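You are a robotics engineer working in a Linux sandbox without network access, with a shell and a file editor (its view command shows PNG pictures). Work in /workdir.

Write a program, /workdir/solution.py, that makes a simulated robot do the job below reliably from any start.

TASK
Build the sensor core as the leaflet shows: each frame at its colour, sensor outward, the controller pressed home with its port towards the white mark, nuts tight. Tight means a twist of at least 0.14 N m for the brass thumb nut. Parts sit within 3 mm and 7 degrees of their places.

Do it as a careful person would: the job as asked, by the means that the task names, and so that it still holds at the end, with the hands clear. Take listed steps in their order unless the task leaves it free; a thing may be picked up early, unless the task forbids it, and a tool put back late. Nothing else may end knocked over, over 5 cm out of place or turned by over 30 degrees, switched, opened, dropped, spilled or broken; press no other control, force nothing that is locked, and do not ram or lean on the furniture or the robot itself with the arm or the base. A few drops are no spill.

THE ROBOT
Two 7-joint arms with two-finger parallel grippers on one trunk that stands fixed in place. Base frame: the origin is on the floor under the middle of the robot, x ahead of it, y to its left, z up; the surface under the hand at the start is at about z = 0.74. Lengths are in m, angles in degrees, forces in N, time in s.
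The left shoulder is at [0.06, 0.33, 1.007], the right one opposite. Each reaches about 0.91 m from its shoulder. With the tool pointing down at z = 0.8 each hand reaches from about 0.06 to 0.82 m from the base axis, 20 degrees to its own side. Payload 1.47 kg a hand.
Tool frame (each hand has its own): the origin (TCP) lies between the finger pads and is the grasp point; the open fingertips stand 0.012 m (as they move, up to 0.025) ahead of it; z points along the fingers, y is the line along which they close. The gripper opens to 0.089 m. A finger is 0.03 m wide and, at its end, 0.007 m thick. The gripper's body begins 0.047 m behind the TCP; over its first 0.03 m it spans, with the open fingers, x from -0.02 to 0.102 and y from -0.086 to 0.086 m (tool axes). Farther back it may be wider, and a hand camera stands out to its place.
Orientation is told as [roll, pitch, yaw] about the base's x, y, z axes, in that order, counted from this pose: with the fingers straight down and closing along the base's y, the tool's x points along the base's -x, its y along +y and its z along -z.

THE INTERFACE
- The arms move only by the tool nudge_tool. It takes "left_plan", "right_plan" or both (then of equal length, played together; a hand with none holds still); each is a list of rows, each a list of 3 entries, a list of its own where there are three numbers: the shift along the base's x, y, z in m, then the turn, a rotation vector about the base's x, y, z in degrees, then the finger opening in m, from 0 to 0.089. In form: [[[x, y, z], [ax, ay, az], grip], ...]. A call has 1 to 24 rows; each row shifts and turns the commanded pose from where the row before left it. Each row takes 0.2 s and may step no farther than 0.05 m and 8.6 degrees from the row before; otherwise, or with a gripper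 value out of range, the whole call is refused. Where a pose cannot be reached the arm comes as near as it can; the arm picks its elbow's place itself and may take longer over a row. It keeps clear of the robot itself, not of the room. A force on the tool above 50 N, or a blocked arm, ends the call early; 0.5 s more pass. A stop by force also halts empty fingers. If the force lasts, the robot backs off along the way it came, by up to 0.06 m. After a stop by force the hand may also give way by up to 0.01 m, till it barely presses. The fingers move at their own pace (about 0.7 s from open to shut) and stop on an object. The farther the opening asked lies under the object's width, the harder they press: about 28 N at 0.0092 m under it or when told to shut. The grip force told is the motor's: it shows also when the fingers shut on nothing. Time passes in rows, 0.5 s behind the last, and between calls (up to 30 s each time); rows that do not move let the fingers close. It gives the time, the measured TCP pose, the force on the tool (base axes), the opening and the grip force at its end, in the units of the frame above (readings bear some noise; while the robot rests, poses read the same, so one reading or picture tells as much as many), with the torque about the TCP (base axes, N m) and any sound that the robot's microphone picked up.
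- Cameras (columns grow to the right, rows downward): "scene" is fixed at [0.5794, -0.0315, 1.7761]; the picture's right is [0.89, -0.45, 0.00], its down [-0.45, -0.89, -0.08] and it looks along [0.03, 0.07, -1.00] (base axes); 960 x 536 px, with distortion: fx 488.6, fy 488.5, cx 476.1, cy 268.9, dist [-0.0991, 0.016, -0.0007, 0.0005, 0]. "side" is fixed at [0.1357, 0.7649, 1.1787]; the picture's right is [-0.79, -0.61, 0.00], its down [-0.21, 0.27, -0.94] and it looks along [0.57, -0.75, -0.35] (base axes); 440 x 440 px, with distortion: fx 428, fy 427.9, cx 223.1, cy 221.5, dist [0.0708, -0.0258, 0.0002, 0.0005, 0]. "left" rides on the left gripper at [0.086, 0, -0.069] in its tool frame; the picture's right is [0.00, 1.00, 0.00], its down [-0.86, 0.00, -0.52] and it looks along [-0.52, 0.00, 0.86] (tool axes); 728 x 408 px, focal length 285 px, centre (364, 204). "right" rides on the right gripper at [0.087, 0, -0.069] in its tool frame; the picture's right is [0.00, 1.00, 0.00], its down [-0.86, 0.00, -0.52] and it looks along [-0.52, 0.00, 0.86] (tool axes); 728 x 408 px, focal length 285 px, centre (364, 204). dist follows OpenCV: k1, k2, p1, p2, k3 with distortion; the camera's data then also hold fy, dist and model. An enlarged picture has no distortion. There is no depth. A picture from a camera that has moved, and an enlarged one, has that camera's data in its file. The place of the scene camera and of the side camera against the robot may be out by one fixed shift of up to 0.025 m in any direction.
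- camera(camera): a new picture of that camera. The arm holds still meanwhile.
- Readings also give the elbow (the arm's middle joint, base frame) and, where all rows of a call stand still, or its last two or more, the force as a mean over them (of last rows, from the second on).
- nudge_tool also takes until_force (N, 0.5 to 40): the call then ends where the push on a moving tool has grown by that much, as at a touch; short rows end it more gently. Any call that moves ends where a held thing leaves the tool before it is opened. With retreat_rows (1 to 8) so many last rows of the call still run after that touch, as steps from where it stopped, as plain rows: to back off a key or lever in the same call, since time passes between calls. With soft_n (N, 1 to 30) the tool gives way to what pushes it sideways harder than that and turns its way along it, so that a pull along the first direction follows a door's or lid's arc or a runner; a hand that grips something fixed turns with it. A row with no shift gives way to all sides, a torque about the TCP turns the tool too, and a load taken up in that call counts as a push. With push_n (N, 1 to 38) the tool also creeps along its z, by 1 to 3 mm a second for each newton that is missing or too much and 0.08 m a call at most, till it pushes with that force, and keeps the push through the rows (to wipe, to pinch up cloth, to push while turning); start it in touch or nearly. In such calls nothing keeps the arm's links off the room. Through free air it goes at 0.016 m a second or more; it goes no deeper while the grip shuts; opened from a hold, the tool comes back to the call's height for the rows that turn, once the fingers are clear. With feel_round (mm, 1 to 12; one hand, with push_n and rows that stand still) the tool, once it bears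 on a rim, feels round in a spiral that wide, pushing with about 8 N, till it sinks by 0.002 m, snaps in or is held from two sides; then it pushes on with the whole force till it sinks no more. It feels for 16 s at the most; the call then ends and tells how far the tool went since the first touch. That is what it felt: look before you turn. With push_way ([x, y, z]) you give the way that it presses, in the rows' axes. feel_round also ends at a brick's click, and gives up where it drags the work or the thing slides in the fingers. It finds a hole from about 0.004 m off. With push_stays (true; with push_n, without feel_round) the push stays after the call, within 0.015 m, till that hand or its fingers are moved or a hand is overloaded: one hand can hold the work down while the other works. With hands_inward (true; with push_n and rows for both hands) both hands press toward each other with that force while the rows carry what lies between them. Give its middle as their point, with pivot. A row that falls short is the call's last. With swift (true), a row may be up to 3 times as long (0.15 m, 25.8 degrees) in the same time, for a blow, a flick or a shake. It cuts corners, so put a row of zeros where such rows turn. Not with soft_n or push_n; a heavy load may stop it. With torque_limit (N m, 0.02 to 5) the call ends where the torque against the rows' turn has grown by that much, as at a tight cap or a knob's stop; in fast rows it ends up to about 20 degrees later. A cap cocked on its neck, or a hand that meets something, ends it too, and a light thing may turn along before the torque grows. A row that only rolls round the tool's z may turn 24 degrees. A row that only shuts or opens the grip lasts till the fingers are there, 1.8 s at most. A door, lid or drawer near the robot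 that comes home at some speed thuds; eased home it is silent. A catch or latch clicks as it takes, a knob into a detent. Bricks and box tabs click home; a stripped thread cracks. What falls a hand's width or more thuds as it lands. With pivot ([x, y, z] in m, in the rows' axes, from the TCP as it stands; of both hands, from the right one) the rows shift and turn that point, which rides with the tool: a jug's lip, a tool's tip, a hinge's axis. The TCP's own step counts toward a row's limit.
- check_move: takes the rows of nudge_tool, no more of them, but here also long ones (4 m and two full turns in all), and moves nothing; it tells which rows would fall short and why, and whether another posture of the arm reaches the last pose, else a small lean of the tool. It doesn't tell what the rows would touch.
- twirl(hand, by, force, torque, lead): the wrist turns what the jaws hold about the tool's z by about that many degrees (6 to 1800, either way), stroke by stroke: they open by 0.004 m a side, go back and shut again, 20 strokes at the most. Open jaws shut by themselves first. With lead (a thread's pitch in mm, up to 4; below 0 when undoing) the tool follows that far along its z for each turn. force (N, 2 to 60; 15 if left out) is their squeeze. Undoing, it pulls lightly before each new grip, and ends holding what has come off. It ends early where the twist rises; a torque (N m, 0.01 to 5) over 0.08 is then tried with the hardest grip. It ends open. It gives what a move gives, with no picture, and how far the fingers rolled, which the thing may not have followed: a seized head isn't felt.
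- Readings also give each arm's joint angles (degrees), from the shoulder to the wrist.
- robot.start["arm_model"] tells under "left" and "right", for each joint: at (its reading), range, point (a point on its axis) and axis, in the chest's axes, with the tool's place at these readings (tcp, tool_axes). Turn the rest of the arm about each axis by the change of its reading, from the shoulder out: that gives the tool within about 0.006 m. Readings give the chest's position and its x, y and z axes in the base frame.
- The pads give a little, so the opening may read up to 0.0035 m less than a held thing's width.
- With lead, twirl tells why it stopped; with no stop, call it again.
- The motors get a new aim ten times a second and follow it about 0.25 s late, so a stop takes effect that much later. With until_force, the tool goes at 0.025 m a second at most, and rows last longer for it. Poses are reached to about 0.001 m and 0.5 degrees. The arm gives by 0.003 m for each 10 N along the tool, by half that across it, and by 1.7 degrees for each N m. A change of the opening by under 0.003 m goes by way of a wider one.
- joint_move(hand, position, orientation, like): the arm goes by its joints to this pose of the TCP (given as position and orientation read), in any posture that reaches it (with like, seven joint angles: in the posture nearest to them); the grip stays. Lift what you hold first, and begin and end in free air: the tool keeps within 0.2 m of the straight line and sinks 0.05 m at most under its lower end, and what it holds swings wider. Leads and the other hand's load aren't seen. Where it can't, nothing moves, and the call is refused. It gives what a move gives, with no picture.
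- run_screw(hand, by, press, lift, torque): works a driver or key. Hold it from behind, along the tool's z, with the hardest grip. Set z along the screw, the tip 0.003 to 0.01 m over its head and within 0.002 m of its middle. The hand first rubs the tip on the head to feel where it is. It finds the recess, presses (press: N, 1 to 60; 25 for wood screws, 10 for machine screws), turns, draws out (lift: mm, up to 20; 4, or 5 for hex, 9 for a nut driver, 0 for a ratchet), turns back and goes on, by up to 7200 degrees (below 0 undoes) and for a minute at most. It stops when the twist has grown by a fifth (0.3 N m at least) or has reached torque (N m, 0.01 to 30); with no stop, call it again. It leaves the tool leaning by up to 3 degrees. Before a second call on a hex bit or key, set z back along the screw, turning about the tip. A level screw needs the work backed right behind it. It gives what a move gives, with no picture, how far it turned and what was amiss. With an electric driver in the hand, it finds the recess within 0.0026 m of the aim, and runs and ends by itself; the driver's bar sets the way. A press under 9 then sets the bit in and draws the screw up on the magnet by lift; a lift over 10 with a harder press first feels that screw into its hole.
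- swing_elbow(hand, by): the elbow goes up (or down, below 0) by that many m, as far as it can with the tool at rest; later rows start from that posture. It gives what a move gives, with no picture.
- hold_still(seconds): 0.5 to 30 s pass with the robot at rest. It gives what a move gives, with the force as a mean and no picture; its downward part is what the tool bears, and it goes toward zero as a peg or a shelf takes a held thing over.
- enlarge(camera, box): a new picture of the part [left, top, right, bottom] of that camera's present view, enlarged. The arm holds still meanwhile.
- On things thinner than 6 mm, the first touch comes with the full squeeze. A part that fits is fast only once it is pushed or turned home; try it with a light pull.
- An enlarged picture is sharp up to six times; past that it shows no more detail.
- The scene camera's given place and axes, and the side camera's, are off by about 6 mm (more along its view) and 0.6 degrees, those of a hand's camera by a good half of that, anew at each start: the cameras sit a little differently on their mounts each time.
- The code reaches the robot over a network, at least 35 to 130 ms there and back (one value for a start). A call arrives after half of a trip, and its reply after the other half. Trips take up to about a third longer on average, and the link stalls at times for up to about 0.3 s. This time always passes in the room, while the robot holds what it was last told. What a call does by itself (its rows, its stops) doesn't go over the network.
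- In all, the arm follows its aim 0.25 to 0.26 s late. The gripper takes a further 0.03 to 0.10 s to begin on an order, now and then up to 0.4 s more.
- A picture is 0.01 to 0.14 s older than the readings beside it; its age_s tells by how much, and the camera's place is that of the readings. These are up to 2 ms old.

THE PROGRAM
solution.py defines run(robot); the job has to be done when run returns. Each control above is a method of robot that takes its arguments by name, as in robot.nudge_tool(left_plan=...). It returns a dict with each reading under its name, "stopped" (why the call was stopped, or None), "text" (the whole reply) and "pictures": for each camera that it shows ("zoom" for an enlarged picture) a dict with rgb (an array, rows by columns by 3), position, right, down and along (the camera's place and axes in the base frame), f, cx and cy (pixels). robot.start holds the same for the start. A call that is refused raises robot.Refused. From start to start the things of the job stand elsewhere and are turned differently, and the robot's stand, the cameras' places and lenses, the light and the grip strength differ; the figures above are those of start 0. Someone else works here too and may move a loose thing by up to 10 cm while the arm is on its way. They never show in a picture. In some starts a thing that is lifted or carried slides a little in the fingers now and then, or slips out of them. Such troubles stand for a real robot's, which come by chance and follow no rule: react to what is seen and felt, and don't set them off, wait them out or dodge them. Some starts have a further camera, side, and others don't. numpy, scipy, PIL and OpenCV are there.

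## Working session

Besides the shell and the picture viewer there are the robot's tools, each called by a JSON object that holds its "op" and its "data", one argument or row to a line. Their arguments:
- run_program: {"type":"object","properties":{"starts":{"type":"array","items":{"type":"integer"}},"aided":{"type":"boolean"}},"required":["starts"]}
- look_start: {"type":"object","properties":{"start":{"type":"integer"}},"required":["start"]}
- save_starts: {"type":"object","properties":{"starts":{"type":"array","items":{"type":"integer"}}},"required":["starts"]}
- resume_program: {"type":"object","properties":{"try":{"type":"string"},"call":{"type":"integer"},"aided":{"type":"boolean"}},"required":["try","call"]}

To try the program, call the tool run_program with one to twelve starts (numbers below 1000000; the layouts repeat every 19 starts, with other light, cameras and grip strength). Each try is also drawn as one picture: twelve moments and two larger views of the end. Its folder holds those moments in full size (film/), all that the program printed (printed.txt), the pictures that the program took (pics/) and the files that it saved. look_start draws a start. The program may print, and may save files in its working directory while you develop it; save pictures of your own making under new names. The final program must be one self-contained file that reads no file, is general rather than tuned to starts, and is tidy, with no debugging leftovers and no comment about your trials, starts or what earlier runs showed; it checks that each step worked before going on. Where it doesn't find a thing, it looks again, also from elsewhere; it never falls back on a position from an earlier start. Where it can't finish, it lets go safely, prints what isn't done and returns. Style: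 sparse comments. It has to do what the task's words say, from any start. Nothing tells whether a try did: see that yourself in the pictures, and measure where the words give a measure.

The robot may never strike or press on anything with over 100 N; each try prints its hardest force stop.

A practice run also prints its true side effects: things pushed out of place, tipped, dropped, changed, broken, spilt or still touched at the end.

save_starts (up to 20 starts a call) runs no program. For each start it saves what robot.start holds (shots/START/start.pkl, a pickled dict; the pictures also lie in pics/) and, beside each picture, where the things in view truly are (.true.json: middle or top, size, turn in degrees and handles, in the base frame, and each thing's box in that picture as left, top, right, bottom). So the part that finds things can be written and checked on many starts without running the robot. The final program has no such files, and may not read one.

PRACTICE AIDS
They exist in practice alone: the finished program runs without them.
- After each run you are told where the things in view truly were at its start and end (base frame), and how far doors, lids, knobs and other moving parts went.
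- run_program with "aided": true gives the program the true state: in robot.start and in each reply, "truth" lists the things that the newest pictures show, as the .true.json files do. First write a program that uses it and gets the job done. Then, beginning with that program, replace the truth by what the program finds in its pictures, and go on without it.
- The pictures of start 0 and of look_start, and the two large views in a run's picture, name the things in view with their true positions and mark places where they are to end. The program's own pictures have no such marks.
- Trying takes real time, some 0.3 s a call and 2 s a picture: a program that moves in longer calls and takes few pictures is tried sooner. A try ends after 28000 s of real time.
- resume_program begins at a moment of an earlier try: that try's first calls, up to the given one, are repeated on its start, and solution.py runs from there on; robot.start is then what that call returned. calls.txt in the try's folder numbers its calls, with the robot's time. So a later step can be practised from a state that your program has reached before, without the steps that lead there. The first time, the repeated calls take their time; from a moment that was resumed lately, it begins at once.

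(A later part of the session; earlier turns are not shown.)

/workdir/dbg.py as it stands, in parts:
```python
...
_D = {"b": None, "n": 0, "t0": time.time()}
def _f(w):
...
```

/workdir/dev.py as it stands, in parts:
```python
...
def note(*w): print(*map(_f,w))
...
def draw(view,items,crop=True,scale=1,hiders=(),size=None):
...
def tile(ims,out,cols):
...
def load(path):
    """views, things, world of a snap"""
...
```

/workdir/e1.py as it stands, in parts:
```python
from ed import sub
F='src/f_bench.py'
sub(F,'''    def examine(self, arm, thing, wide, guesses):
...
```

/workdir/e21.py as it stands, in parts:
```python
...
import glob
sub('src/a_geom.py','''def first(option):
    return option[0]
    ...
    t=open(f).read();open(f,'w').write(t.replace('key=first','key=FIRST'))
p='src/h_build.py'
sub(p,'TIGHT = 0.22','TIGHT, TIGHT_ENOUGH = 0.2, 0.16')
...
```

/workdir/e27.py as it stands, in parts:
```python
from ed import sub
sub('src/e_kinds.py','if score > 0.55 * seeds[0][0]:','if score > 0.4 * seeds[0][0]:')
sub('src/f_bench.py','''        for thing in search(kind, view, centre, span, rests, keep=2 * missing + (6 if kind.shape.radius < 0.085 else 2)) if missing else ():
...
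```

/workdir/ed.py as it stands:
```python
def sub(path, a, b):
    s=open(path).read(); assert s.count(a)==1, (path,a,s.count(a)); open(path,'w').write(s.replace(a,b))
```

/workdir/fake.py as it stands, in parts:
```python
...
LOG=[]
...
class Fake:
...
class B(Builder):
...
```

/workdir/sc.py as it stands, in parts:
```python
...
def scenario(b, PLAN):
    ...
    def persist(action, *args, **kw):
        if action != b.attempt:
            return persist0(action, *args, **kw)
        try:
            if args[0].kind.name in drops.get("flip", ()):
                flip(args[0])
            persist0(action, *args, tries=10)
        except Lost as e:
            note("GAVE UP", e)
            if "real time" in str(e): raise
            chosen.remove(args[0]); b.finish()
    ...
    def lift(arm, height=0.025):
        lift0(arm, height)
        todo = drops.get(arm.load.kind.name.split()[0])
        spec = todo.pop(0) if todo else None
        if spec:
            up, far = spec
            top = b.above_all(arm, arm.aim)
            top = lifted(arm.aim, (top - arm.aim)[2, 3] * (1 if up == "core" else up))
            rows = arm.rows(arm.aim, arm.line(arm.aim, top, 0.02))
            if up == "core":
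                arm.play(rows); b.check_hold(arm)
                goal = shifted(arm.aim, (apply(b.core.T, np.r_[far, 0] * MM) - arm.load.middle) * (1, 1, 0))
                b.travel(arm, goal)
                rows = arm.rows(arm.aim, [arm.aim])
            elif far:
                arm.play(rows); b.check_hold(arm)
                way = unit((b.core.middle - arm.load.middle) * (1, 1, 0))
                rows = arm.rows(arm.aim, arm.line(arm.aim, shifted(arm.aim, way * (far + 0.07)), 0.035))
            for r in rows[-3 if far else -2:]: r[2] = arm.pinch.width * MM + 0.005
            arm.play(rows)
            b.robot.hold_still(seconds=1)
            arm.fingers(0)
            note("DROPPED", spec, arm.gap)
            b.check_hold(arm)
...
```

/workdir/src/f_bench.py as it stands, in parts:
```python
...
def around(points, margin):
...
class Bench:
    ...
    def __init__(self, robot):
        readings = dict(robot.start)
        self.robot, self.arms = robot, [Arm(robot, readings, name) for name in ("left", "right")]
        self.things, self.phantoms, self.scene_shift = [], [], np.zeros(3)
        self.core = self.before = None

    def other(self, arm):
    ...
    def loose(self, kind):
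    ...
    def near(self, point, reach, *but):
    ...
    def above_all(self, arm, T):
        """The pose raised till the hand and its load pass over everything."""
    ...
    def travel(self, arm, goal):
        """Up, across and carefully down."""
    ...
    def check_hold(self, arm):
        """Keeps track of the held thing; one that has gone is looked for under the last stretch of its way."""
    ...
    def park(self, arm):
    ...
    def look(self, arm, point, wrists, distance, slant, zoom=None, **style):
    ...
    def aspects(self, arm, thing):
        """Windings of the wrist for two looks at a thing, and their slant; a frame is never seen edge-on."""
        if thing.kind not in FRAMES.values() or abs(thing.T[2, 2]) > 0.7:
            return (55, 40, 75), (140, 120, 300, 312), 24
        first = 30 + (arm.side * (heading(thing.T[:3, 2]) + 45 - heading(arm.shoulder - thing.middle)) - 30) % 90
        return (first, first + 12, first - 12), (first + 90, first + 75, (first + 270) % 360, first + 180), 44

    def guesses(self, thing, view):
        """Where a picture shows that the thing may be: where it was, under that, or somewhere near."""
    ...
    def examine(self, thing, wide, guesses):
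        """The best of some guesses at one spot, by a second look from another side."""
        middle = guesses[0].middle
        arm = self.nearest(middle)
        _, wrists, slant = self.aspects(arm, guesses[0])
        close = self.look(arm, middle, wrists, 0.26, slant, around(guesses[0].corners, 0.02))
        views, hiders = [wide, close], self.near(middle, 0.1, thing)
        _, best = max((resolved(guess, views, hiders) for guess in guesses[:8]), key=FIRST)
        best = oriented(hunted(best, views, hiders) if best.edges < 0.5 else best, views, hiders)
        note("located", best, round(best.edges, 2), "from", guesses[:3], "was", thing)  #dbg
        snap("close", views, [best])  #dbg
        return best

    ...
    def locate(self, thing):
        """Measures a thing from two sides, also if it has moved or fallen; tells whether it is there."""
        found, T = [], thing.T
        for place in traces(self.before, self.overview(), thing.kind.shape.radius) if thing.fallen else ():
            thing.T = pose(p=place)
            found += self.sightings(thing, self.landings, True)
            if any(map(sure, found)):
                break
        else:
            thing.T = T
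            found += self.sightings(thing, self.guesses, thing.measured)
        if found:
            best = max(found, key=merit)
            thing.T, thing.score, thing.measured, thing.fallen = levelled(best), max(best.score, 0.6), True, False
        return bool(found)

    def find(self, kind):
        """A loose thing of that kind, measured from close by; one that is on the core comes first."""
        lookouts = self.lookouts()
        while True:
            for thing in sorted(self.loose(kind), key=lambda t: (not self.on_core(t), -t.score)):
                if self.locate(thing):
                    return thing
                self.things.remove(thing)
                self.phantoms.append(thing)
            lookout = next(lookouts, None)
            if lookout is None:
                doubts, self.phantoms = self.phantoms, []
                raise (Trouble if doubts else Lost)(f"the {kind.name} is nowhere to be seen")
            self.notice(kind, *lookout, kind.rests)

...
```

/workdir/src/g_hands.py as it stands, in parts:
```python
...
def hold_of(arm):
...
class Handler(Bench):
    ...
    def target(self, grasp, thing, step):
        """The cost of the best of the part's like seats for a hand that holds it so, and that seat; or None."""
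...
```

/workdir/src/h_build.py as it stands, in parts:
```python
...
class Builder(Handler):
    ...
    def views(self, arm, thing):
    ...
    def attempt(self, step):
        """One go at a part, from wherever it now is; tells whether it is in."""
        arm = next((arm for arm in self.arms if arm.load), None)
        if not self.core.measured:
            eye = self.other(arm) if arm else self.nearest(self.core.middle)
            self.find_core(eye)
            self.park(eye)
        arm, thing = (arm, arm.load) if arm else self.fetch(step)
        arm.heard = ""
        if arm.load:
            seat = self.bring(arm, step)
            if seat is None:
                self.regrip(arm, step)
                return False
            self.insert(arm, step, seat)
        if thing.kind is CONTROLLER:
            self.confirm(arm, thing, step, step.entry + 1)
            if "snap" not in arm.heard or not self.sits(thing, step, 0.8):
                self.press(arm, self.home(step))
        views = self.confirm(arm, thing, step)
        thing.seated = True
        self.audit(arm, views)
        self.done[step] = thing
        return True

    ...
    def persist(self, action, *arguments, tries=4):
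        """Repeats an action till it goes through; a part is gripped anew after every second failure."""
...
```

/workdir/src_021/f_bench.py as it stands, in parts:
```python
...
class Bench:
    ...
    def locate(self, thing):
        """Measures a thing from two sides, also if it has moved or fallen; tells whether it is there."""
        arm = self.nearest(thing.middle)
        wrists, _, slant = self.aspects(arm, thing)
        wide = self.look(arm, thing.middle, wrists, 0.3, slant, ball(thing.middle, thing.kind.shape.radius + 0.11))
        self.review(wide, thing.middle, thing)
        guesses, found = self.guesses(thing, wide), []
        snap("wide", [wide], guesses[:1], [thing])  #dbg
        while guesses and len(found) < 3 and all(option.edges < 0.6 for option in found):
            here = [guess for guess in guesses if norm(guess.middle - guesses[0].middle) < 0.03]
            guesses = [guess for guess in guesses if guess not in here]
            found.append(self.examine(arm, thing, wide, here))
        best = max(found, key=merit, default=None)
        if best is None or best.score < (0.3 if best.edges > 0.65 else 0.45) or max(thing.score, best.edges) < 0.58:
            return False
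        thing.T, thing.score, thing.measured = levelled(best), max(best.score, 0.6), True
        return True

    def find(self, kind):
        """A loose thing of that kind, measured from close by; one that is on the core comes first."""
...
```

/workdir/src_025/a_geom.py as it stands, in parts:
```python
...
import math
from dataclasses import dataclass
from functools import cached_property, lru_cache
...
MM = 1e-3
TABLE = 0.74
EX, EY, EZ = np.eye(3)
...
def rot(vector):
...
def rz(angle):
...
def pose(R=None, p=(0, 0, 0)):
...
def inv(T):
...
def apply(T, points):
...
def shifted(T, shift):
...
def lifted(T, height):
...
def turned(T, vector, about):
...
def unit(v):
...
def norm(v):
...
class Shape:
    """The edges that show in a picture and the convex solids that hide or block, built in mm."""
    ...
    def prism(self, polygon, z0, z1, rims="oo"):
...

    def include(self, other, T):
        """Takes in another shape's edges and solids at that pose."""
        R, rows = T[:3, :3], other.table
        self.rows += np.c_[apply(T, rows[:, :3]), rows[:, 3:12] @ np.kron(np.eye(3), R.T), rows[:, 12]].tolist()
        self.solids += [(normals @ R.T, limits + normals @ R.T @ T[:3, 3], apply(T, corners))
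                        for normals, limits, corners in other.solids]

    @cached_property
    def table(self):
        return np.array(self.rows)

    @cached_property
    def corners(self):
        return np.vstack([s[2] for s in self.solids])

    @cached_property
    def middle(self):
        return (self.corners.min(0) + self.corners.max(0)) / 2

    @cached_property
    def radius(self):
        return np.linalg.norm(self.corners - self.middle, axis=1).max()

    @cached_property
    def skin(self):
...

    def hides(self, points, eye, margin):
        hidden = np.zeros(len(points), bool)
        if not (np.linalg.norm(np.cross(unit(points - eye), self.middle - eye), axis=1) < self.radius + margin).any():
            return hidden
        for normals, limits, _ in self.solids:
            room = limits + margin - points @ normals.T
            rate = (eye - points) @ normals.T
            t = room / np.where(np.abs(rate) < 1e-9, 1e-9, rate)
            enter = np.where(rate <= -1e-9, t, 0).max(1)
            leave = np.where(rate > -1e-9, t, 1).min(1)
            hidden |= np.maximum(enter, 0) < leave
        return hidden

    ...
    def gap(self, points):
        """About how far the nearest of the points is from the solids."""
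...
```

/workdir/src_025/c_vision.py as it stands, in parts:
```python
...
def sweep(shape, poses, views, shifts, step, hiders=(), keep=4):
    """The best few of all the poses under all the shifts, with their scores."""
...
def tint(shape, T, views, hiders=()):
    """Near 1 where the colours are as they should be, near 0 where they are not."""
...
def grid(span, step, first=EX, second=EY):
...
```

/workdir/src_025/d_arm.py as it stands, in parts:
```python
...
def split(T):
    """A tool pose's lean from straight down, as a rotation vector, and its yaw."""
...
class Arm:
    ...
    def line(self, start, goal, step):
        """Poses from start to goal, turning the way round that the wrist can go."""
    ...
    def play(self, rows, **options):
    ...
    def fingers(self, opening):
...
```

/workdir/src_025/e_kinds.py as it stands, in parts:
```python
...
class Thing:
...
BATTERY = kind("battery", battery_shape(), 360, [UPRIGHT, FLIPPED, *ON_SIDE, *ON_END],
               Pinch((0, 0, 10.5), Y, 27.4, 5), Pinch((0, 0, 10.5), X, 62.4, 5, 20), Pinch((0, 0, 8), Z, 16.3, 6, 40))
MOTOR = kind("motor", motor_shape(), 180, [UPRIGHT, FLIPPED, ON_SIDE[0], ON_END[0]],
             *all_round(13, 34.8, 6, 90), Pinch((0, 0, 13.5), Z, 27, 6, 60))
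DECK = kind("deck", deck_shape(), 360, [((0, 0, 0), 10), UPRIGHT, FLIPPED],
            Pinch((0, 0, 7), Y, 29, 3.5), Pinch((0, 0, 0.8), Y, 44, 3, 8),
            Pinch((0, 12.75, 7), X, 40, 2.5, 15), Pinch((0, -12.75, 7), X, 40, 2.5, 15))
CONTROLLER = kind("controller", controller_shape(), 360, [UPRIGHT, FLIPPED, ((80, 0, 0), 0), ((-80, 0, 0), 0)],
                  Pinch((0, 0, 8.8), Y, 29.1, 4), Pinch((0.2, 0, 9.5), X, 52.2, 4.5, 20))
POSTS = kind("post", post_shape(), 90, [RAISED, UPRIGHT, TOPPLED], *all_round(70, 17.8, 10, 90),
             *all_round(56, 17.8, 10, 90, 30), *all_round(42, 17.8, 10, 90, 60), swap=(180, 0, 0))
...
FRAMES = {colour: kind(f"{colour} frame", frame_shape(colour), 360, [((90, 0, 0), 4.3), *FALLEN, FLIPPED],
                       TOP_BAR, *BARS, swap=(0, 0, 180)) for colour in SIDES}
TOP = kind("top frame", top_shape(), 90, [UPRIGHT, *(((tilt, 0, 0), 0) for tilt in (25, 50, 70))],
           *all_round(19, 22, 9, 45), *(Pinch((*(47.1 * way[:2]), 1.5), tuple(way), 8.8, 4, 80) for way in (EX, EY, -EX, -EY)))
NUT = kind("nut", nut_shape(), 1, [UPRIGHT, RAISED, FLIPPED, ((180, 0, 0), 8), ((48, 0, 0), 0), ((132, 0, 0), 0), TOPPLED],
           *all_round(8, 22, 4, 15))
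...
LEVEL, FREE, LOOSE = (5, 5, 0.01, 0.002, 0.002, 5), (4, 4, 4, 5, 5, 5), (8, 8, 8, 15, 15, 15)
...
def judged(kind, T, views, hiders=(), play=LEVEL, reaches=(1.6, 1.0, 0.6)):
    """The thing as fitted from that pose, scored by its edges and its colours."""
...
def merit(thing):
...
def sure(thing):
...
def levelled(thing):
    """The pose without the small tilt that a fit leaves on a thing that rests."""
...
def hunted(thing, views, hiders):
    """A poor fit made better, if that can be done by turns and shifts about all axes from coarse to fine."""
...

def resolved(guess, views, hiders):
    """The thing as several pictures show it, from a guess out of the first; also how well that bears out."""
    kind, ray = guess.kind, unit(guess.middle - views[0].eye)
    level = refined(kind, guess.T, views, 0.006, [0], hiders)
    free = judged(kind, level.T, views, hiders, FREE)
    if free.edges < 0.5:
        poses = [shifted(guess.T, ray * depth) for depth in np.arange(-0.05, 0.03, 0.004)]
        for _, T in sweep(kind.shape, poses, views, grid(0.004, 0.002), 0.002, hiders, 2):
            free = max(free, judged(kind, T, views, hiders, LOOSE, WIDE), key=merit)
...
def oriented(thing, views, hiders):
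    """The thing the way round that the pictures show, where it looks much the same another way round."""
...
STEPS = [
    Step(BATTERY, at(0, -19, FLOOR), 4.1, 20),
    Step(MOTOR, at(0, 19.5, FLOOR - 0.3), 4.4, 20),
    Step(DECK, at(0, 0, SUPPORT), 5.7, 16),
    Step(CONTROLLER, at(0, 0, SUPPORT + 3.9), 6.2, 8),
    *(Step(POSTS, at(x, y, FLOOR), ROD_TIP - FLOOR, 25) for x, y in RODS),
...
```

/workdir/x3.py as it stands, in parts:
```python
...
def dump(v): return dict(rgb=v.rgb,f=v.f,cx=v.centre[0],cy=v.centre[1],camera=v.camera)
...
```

View /workdir/v/a.jpg

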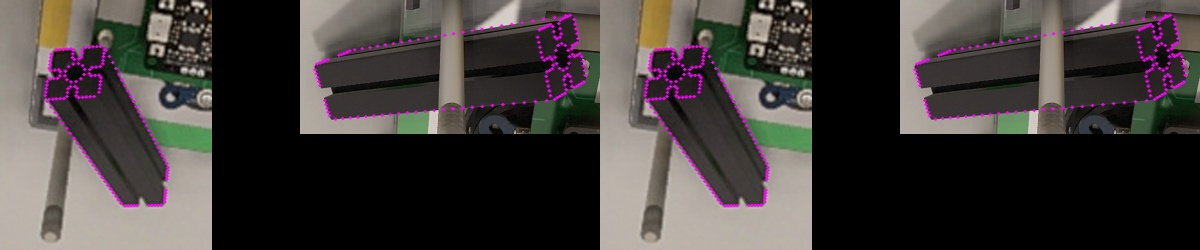

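```bash
cd /workdir && head -20 src/a_geom.py && python3 - <<'E'
from ed import sub
sub('src/a_geom.py', '''    def hides(self, points, eye, margin):''', '''    @cached_property
    def plain(self):
        """The bare outlines of the solids."""
        plain = Shape()
        plain.marks = self.marks
        for _, _, corners in self.solids:
            plain.prism(corners[::2, :2] / MM, *corners[:2, 2] / MM)
        return plain

    def hides(self, points, eye, margin):''')
sub('src/e_kinds.py', '''def resolved(guess, views, hiders):''', '''def sunk(thing, hiders):
    """How deep a thing would be in the table or in other things."""
    skin = apply(thing.T, thing.kind.shape.skin)
    return -min([skin[:, 2].min() - TABLE, *(shape.gap(apply(inv(T), skin)) for shape, T in hiders)])


def tumbled(thing, views, hiders):
    """A poor fit made better by trying the thing's bare outline at all angles, and then its half turns."""
    kind, shape, step = thing.kind, thing.kind.shape.plain, thing.kind.shape.radius / 9
    ray = unit(thing.middle - views[0].eye)
    middle = thing.middle + ray * max(0, TABLE + 0.035 - thing.middle[2]) / ray[2]
    poses = [pose(rz(azimuth) @ rot(EY * tilt) @ rz(spin), middle) @ pose(p=-shape.middle) for tilt in range(0, 91, 15)
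             for azimuth in np.linspace(0, 360, int(24 * np.sin(np.radians(tilt))) + 1, endpoint=False)
             for spin in range(0, min(kind.period, 180), 20 if kind.period == 360 else 45)]
    shifts = np.vstack([grid(4 * step, step) + ray * depth for depth in np.arange(-0.035, 0.035, step)])
    found = [Thing(replace(kind, shape=shape), T, score * tint(shape, T, views, hiders))
             for score, T in sweep(shape, poses, views, shifts, step, keep=40)]
    found = sorted((guess for guess in found if sunk(guess, hiders) < 2 * step), key=lambda guess: -guess.score)
    fits = [judged(kind, hunted(guess, views, hiders).T, views, hiders, FREE) for guess in found[:3]]
    print(fits and [(_f(t),round(t.edges,2),round(sunk(t,hiders)*1e3)) for t in fits])  #tmp
    best = max([thing, *fits], key=lambda option: merit(option) - (sunk(option, hiders) > 0.007))
    turns = [Thing(kind, turned(best.T, axis * 180, best.middle)) for axis in best.T[:3, :3].T]
    return max([best, *(hunted(turn, views, hiders) for turn in turns if not kind.swap)], key=merit)


def resolved(guess, views, hiders):''')
sub('src/a_geom.py','from dataclasses import dataclass','from dataclasses import dataclass, replace')
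E
cat > t47.py <<'E'
from dev import *
from dev import _f
import multiprocessing as mp,sys
def job(p):
    views,(th,),world=load(f'runs/{p}_close.pkl')
    hiders=[t.body for t in world if (t.kind is not th.kind or t.seated) and norm(t.middle-th.middle)<0.15]
    th=judged(th.kind,th.T,views,hiders,FREE)
    t0=time.time();print(p,_f(th),round(th.edges,2))
    b=tumbled(th,views,hiders);print(' best',_f(b),b.edges,time.time()-t0,flush=True)
    return [draw(v,[b.body],size=(200,170)) for v in views]
import io,contextlib
def job2(p):
    o=io.StringIO()
    with contextlib.redirect_stdout(o): r=job(p)
    return o.getvalue(),r
ims=[]
with mp.Pool(2) as P:
    for o,r in P.imap(job2,sys.argv[1:]): print(o,end='');ims+=r
tile(ims,'v/a.jpg',6)
E
OMP_NUM_THREADS=1 python3 t47.py 025_start5/k013 025_start5/k017 025_start11/k146 025_start11/k202 025_start5/k071 025_start5/k075; grep -h "located" runs/02[1-5]_start*/log.txt | awk '{for(i=1;i<=NF;i++) if($i=="from"){print $(i-1)}}' | python3 -c "
import sys,numpy as np
a=np.array([float(x) for x in sys.stdin]);print(len(a),np.histogram(a,[0,.3,.4,.5,.55,.58,.6,.65,.7,1])[0])"
```

```text
"""Builds the sensor core: finds each part by its edges, picks it up and seats it."""
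import math
from dataclasses import dataclass
from functools import cached_property, lru_cache
from itertools import chain, compress, permutations, product, takewhile
from operator import itemgetter

import cv2
import numpy as np
from scipy.spatial.transform import Rotation

MM = 1e-3
TABLE = 0.74
EX, EY, EZ = np.eye(3)
DOWN = np.diag([-1.0, 1.0, -1.0])
FIRST = itemgetter(0)


class Trouble(Exception):
    """A move did not work; it is worth another try."""
025_start5/k013 <battery (408.3,153.8,758.7|-140.6 t162.4) s0.47> 0.4
[('<battery (388.8,153.5,784.2|55.5 t90.4) s0.72>', np.float64(0.68), -3), ('<battery (402.6,144.8,783.4|-124.4 t89.2) s0.49>', np.float64(0.66), -2), ('<battery (388.8,153.5,784.2|55.5 t90.4) s0.72>', np.float64(0.68), -3)]
 best <battery (388.8,153.5,784.2|55.5 t90.4) s0.72> 0.6767551535984235 48.80935883522034
025_start5/k017 <battery (394.3,140.6,754.6|37.0 t156.7) s0.44> 0.52
[('<battery (388.7,153.5,784.7|54.1 t90.8) s0.68>', np.float64(0.58), -3), ('<battery (388.7,152.5,785.4|-126.2 t91.9) s0.49>', np.float64(0.67), -4), ('<battery (402.4,144.5,784.2|-126.4 t88.8) s0.49>', np.float64(0.6), -3)]
 best <battery (402.8,144.3,784.8|-126.4 t88.0) s0.58> 0.6961302383615176 46.19064474105835
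025_start11/k146 <post (431.6,27.0,753.7|111.6 t91.4) s0.60> 0.43
[('<post (505.1,58.3,749.8|-60.4 t56.5) s0.72>', np.float64(0.72), 0), ('<post (505.1,58.3,749.8|-169.8 t56.5) s0.72>', np.float64(0.72), 0), ('<post (505.1,58.3,749.8|-169.8 t56.5) s0.72>', np.float64(0.72), 0)]
 best <post (505.1,58.3,749.8|-169.8 t56.5) s0.72> 0.7225954741385212 23.12752056121826
025_start11/k202 <post (433.5,23.5,764.8|114.1 t100.8) s0.66> 0.54
[('<post (505.2,58.2,749.3|-60.3 t56.6) s0.78>', np.float64(0.74), 0), ('<post (505.2,58.2,749.3|-169.6 t56.6) s0.78>', np.float64(0.74), 0), ('<post (505.2,58.2,749.3|-169.6 t56.6) s0.78>', np.float64(0.74), 0)]
 best <post (505.2,58.2,749.3|-60.3 t56.6) s0.78> 0.7402412339272055 22.405149459838867
025_start5/k071 <motor (410.3,115.2,768.5|118.6 t154.0) s0.55> 0.49
[('<motor (399.2,120.1,764.4|71.0 t91.6) s0.40>', np.float64(0.43), 3), ('<motor (398.6,119.9,765.3|-104.0 t88.7) s0.56>', np.float64(0.57), 1), ('<motor (398.8,120.0,764.4|54.2 t92.5) s0.50>', np.float64(0.54), 3)]
 best <motor (399.3,118.9,766.5|-23.9 t124.3) s0.62> 0.5493289414068888 42.767972469329834
025_start5/k075 <motor (408.7,114.7,771.2|44.8 t162.0) s0.60> 0.48
[('<motor (399.0,120.1,764.5|-115.5 t91.1) s0.56>', np.float64(0.53), 2), ('<motor (399.0,120.0,764.6|-115.4 t91.3) s0.55>', np.float64(0.52), 3), ('<motor (396.9,119.1,767.8|77.7 t97.6) s0.55>', np.float64(0.45), 0)]
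 best <motor (399.2,119.7,765.3|-33.9 t112.3) s0.57> 0.5826526942159732 44.75450849533081
880 [ 84  70  78  41  10   2  20  58 517]
```

View /workdir/v/a.jpg

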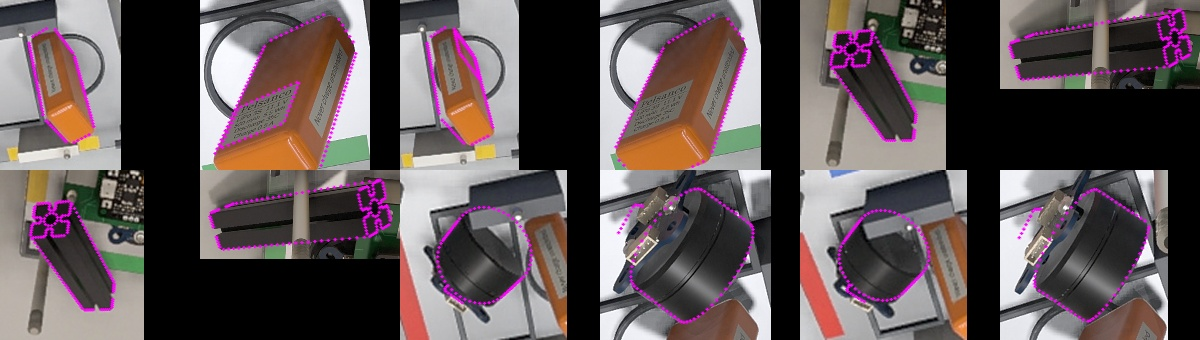

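```bash
cd /workdir && sed -i '/#tmp/d' src/e_kinds.py && python3 - <<'E'
from ed import sub
sub('src/e_kinds.py', '''    turns = [Thing(kind, turned(best.T, axis * 180, best.middle)) for axis in best.T[:3, :3].T]
    return max([best, *(hunted(turn, views, hiders) for turn in turns if not kind.swap)], key=merit)''',
'''    turns = [Thing(kind, turned(best.T, axis * 180, best.middle)) for axis in best.T[:3, :3].T if not kind.swap]
    return max((hunted(option, views, hiders) for option in (best, *turns)), key=merit)''')
sub('src/f_bench.py', '''        close = self.look(arm, middle, wrists, 0.26, slant, around(guesses[0].corners, 0.02))''',
'''        close = self.look(arm, middle, wrists, 0.26, slant, around(guesses[0].corners, 0.035 if thing.fallen else 0.02))''')
sub('src/f_bench.py', '''        best = oriented(hunted(best, views, hiders) if best.edges < 0.5 else best, views, hiders)
''', '''        best = hunted(best, views, hiders) if best.edges < 0.5 else best
        if thing.fallen and not sure(best) and best.score > 0.3 and best.kind.shape.radius < 0.05:
            note("tumbling", best, round(best.edges, 2))  #dbg
            best = tumbled(best, views, hiders)
        best = oriented(best, views, hiders)
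''')
sub('src/f_bench.py', '''            thing.T, thing.score, thing.measured, thing.fallen = levelled(best), max(best.score, 0.6), True, False
''', '''            thing.T, thing.score, thing.measured = levelled(best), max(best.score, 0.6), True
            thing.fallen = thing.fallen and not sure(best)
        self.doubts = 0 if any(map(sure, found)) else self.doubts + 1
''')
sub('src/f_bench.py', '''            return (55, 40, 75), (140, 120, 300, 312), 24
''', '''            more = 80 * (self.doubts % 3)
            return np.add((55, 40, 75), more), np.add((140, 120, 300, 312), more) % 360, 24
''')
sub('src/f_bench.py', '''        self.core = self.before = None
''', '''        self.core, self.before, self.doubts = None, None, 0
''')
sub('src/f_bench.py', '''                doubts, self.phantoms = self.phantoms, []
                raise (Trouble if doubts else Lost)''','''                phantoms, self.phantoms = self.phantoms, []
                raise (Trouble if phantoms else Lost)''')
sub('src/h_build.py', '''        thing.seated = True
        self.audit''', '''        thing.seated, thing.fallen = True, False
        self.audit''')
E
python3 - <<'E'
from dev import *
for k in (BATTERY,MOTOR,DECK,CONTROLLER,POSTS,TOP,NUT,FRAMES['red']): print(k.name,round(k.shape.radius,3),len(k.shape.solids))
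E
cat > t46.py <<'E'
import fake,io,contextlib,multiprocessing as mp
from fake import *
from fake import _f
def job(a):
    run,f,idx,fix=a
    n=int(run.split('start')[1])%19
    views,things,world=load(sorted(glob.glob(f'runs/{run}/{f}'))[-1]);r=Fake(n);b=B(r);r.b=b;b.picks=[];LOG.clear()
    for arm in b.arms: b.park(arm)
    b.things=world;b.core=world[0];step=STEPS[idx];th=min(b.loose(step.kind),key=lambda t:norm(t.middle-things[0].middle));th.T=things[0].T;th.score=.99
    if fix:
        hid=b.near(th.middle,.1,th);th.T=tumbled(judged(th.kind,th.T,views,hid,FREE),views,hid).T
    t0=time.time();out=io.StringIO();d=_f(th)
    try:
        with contextlib.redirect_stdout(out): b.persist(b.attempt,step,tries=6)
        res='ok'
    except Lost as e: res='LOST'
    return f"{run} {d} {res} cpu{time.time()-t0:.0f} {b.picks} {out.getvalue()[:200]} "+'\n'.join(l for l in LOG if l.startswith(('grasp','drag')))
if __name__=='__main__':
    jobs=[('025_start5','k013_close.pkl',0,1),('025_start11','k202_close.pkl',7,1),('025_start5','k071_close.pkl',1,1),('025_start0','k*_close.pkl',11,0)]
    with mp.Pool(2) as p:
        for r in p.imap(job,jobs): print(r,flush=True)
E
./mk && OMP_NUM_THREADS=1 python3 t46.py
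```

```text
battery 0.034 2
motor 0.024 8
deck 0.048 3
controller 0.029 5
post 0.044 1
top frame 0.082 10
nut 0.013 2
red frame 0.049 10
unused ['os']
025_start5 <battery (408.4,154.0,758.8|-140.0 t161.0) s0.99> ok cpu71 ['bat:l81*(50,1)', 'bat:r5*(70,15)', 'bat:l'] Trying again: the battery cannot be gripped where it lies.
Trying again: the battery cannot be gripped where it lies.
 drag <battery (408.4,154.0,758.8|-140.0 t161.0) s0.80> (404.0,157.5,786.9|30.0 t180.0) [-0.02 0.04 0.00]
grasp left 507 81 w27.4 (379.9,196.9,775.6|44.7 t158.0)
grasp right 170 5 w27.4 (364.0,-39.4,791.1|9.0 t175.0)
grasp left 2 0 w27.4 (360.0,-40.0,770.5|-76.0 t180.0)
025_start11 <post (433.4,23.5,764.8|114.1 t100.7) s0.99> ok cpu88 ['pos:l68*(70,3)', 'pos:r']  grasp left 226 68 w17.8 (507.2,55.6,773.7|27.1 t151.5)
grasp right 1 0 w17.8 (360.0,-120.0,825.0|123.7 t180.0)
025_start5 <motor (410.6,115.1,768.0|116.3 t153.0) s0.99> ok cpu147 ['mot:r73*(70,12)', 'mot:r31*(69,0)', 'mot:l'] Trying again: the motor cannot be gripped where it lies.
Trying again: the motor cannot be gripped where it lies.
 drag <motor (410.6,115.1,768.0|116.3 t153.0) s0.80> (412.7,123.0,800.7|-0.0 t180.0) [0.03 -0.04 0.00]
grasp right 505 72.5 w34.8 (442.0,69.7,777.7|33.0 t150.1)
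grasp right 166 31 w34.8 (367.5,-27.3,772.9|-44.1 t159.0)
grasp left 1 0 w34.8 (360.0,-20.0,771.5|-74.1 t180.0)
025_start0 <yellow frame (495.3,80.1,773.9|175.0 t30.7) s0.99> LOST cpu165 [] Trying again: the yellow frame cannot be gripped where it lies.
Trying again: the yellow frame cannot be gripped where it lies.
Trying again: the yellow frame cannot be gripped where it lies.
Trying a 
```

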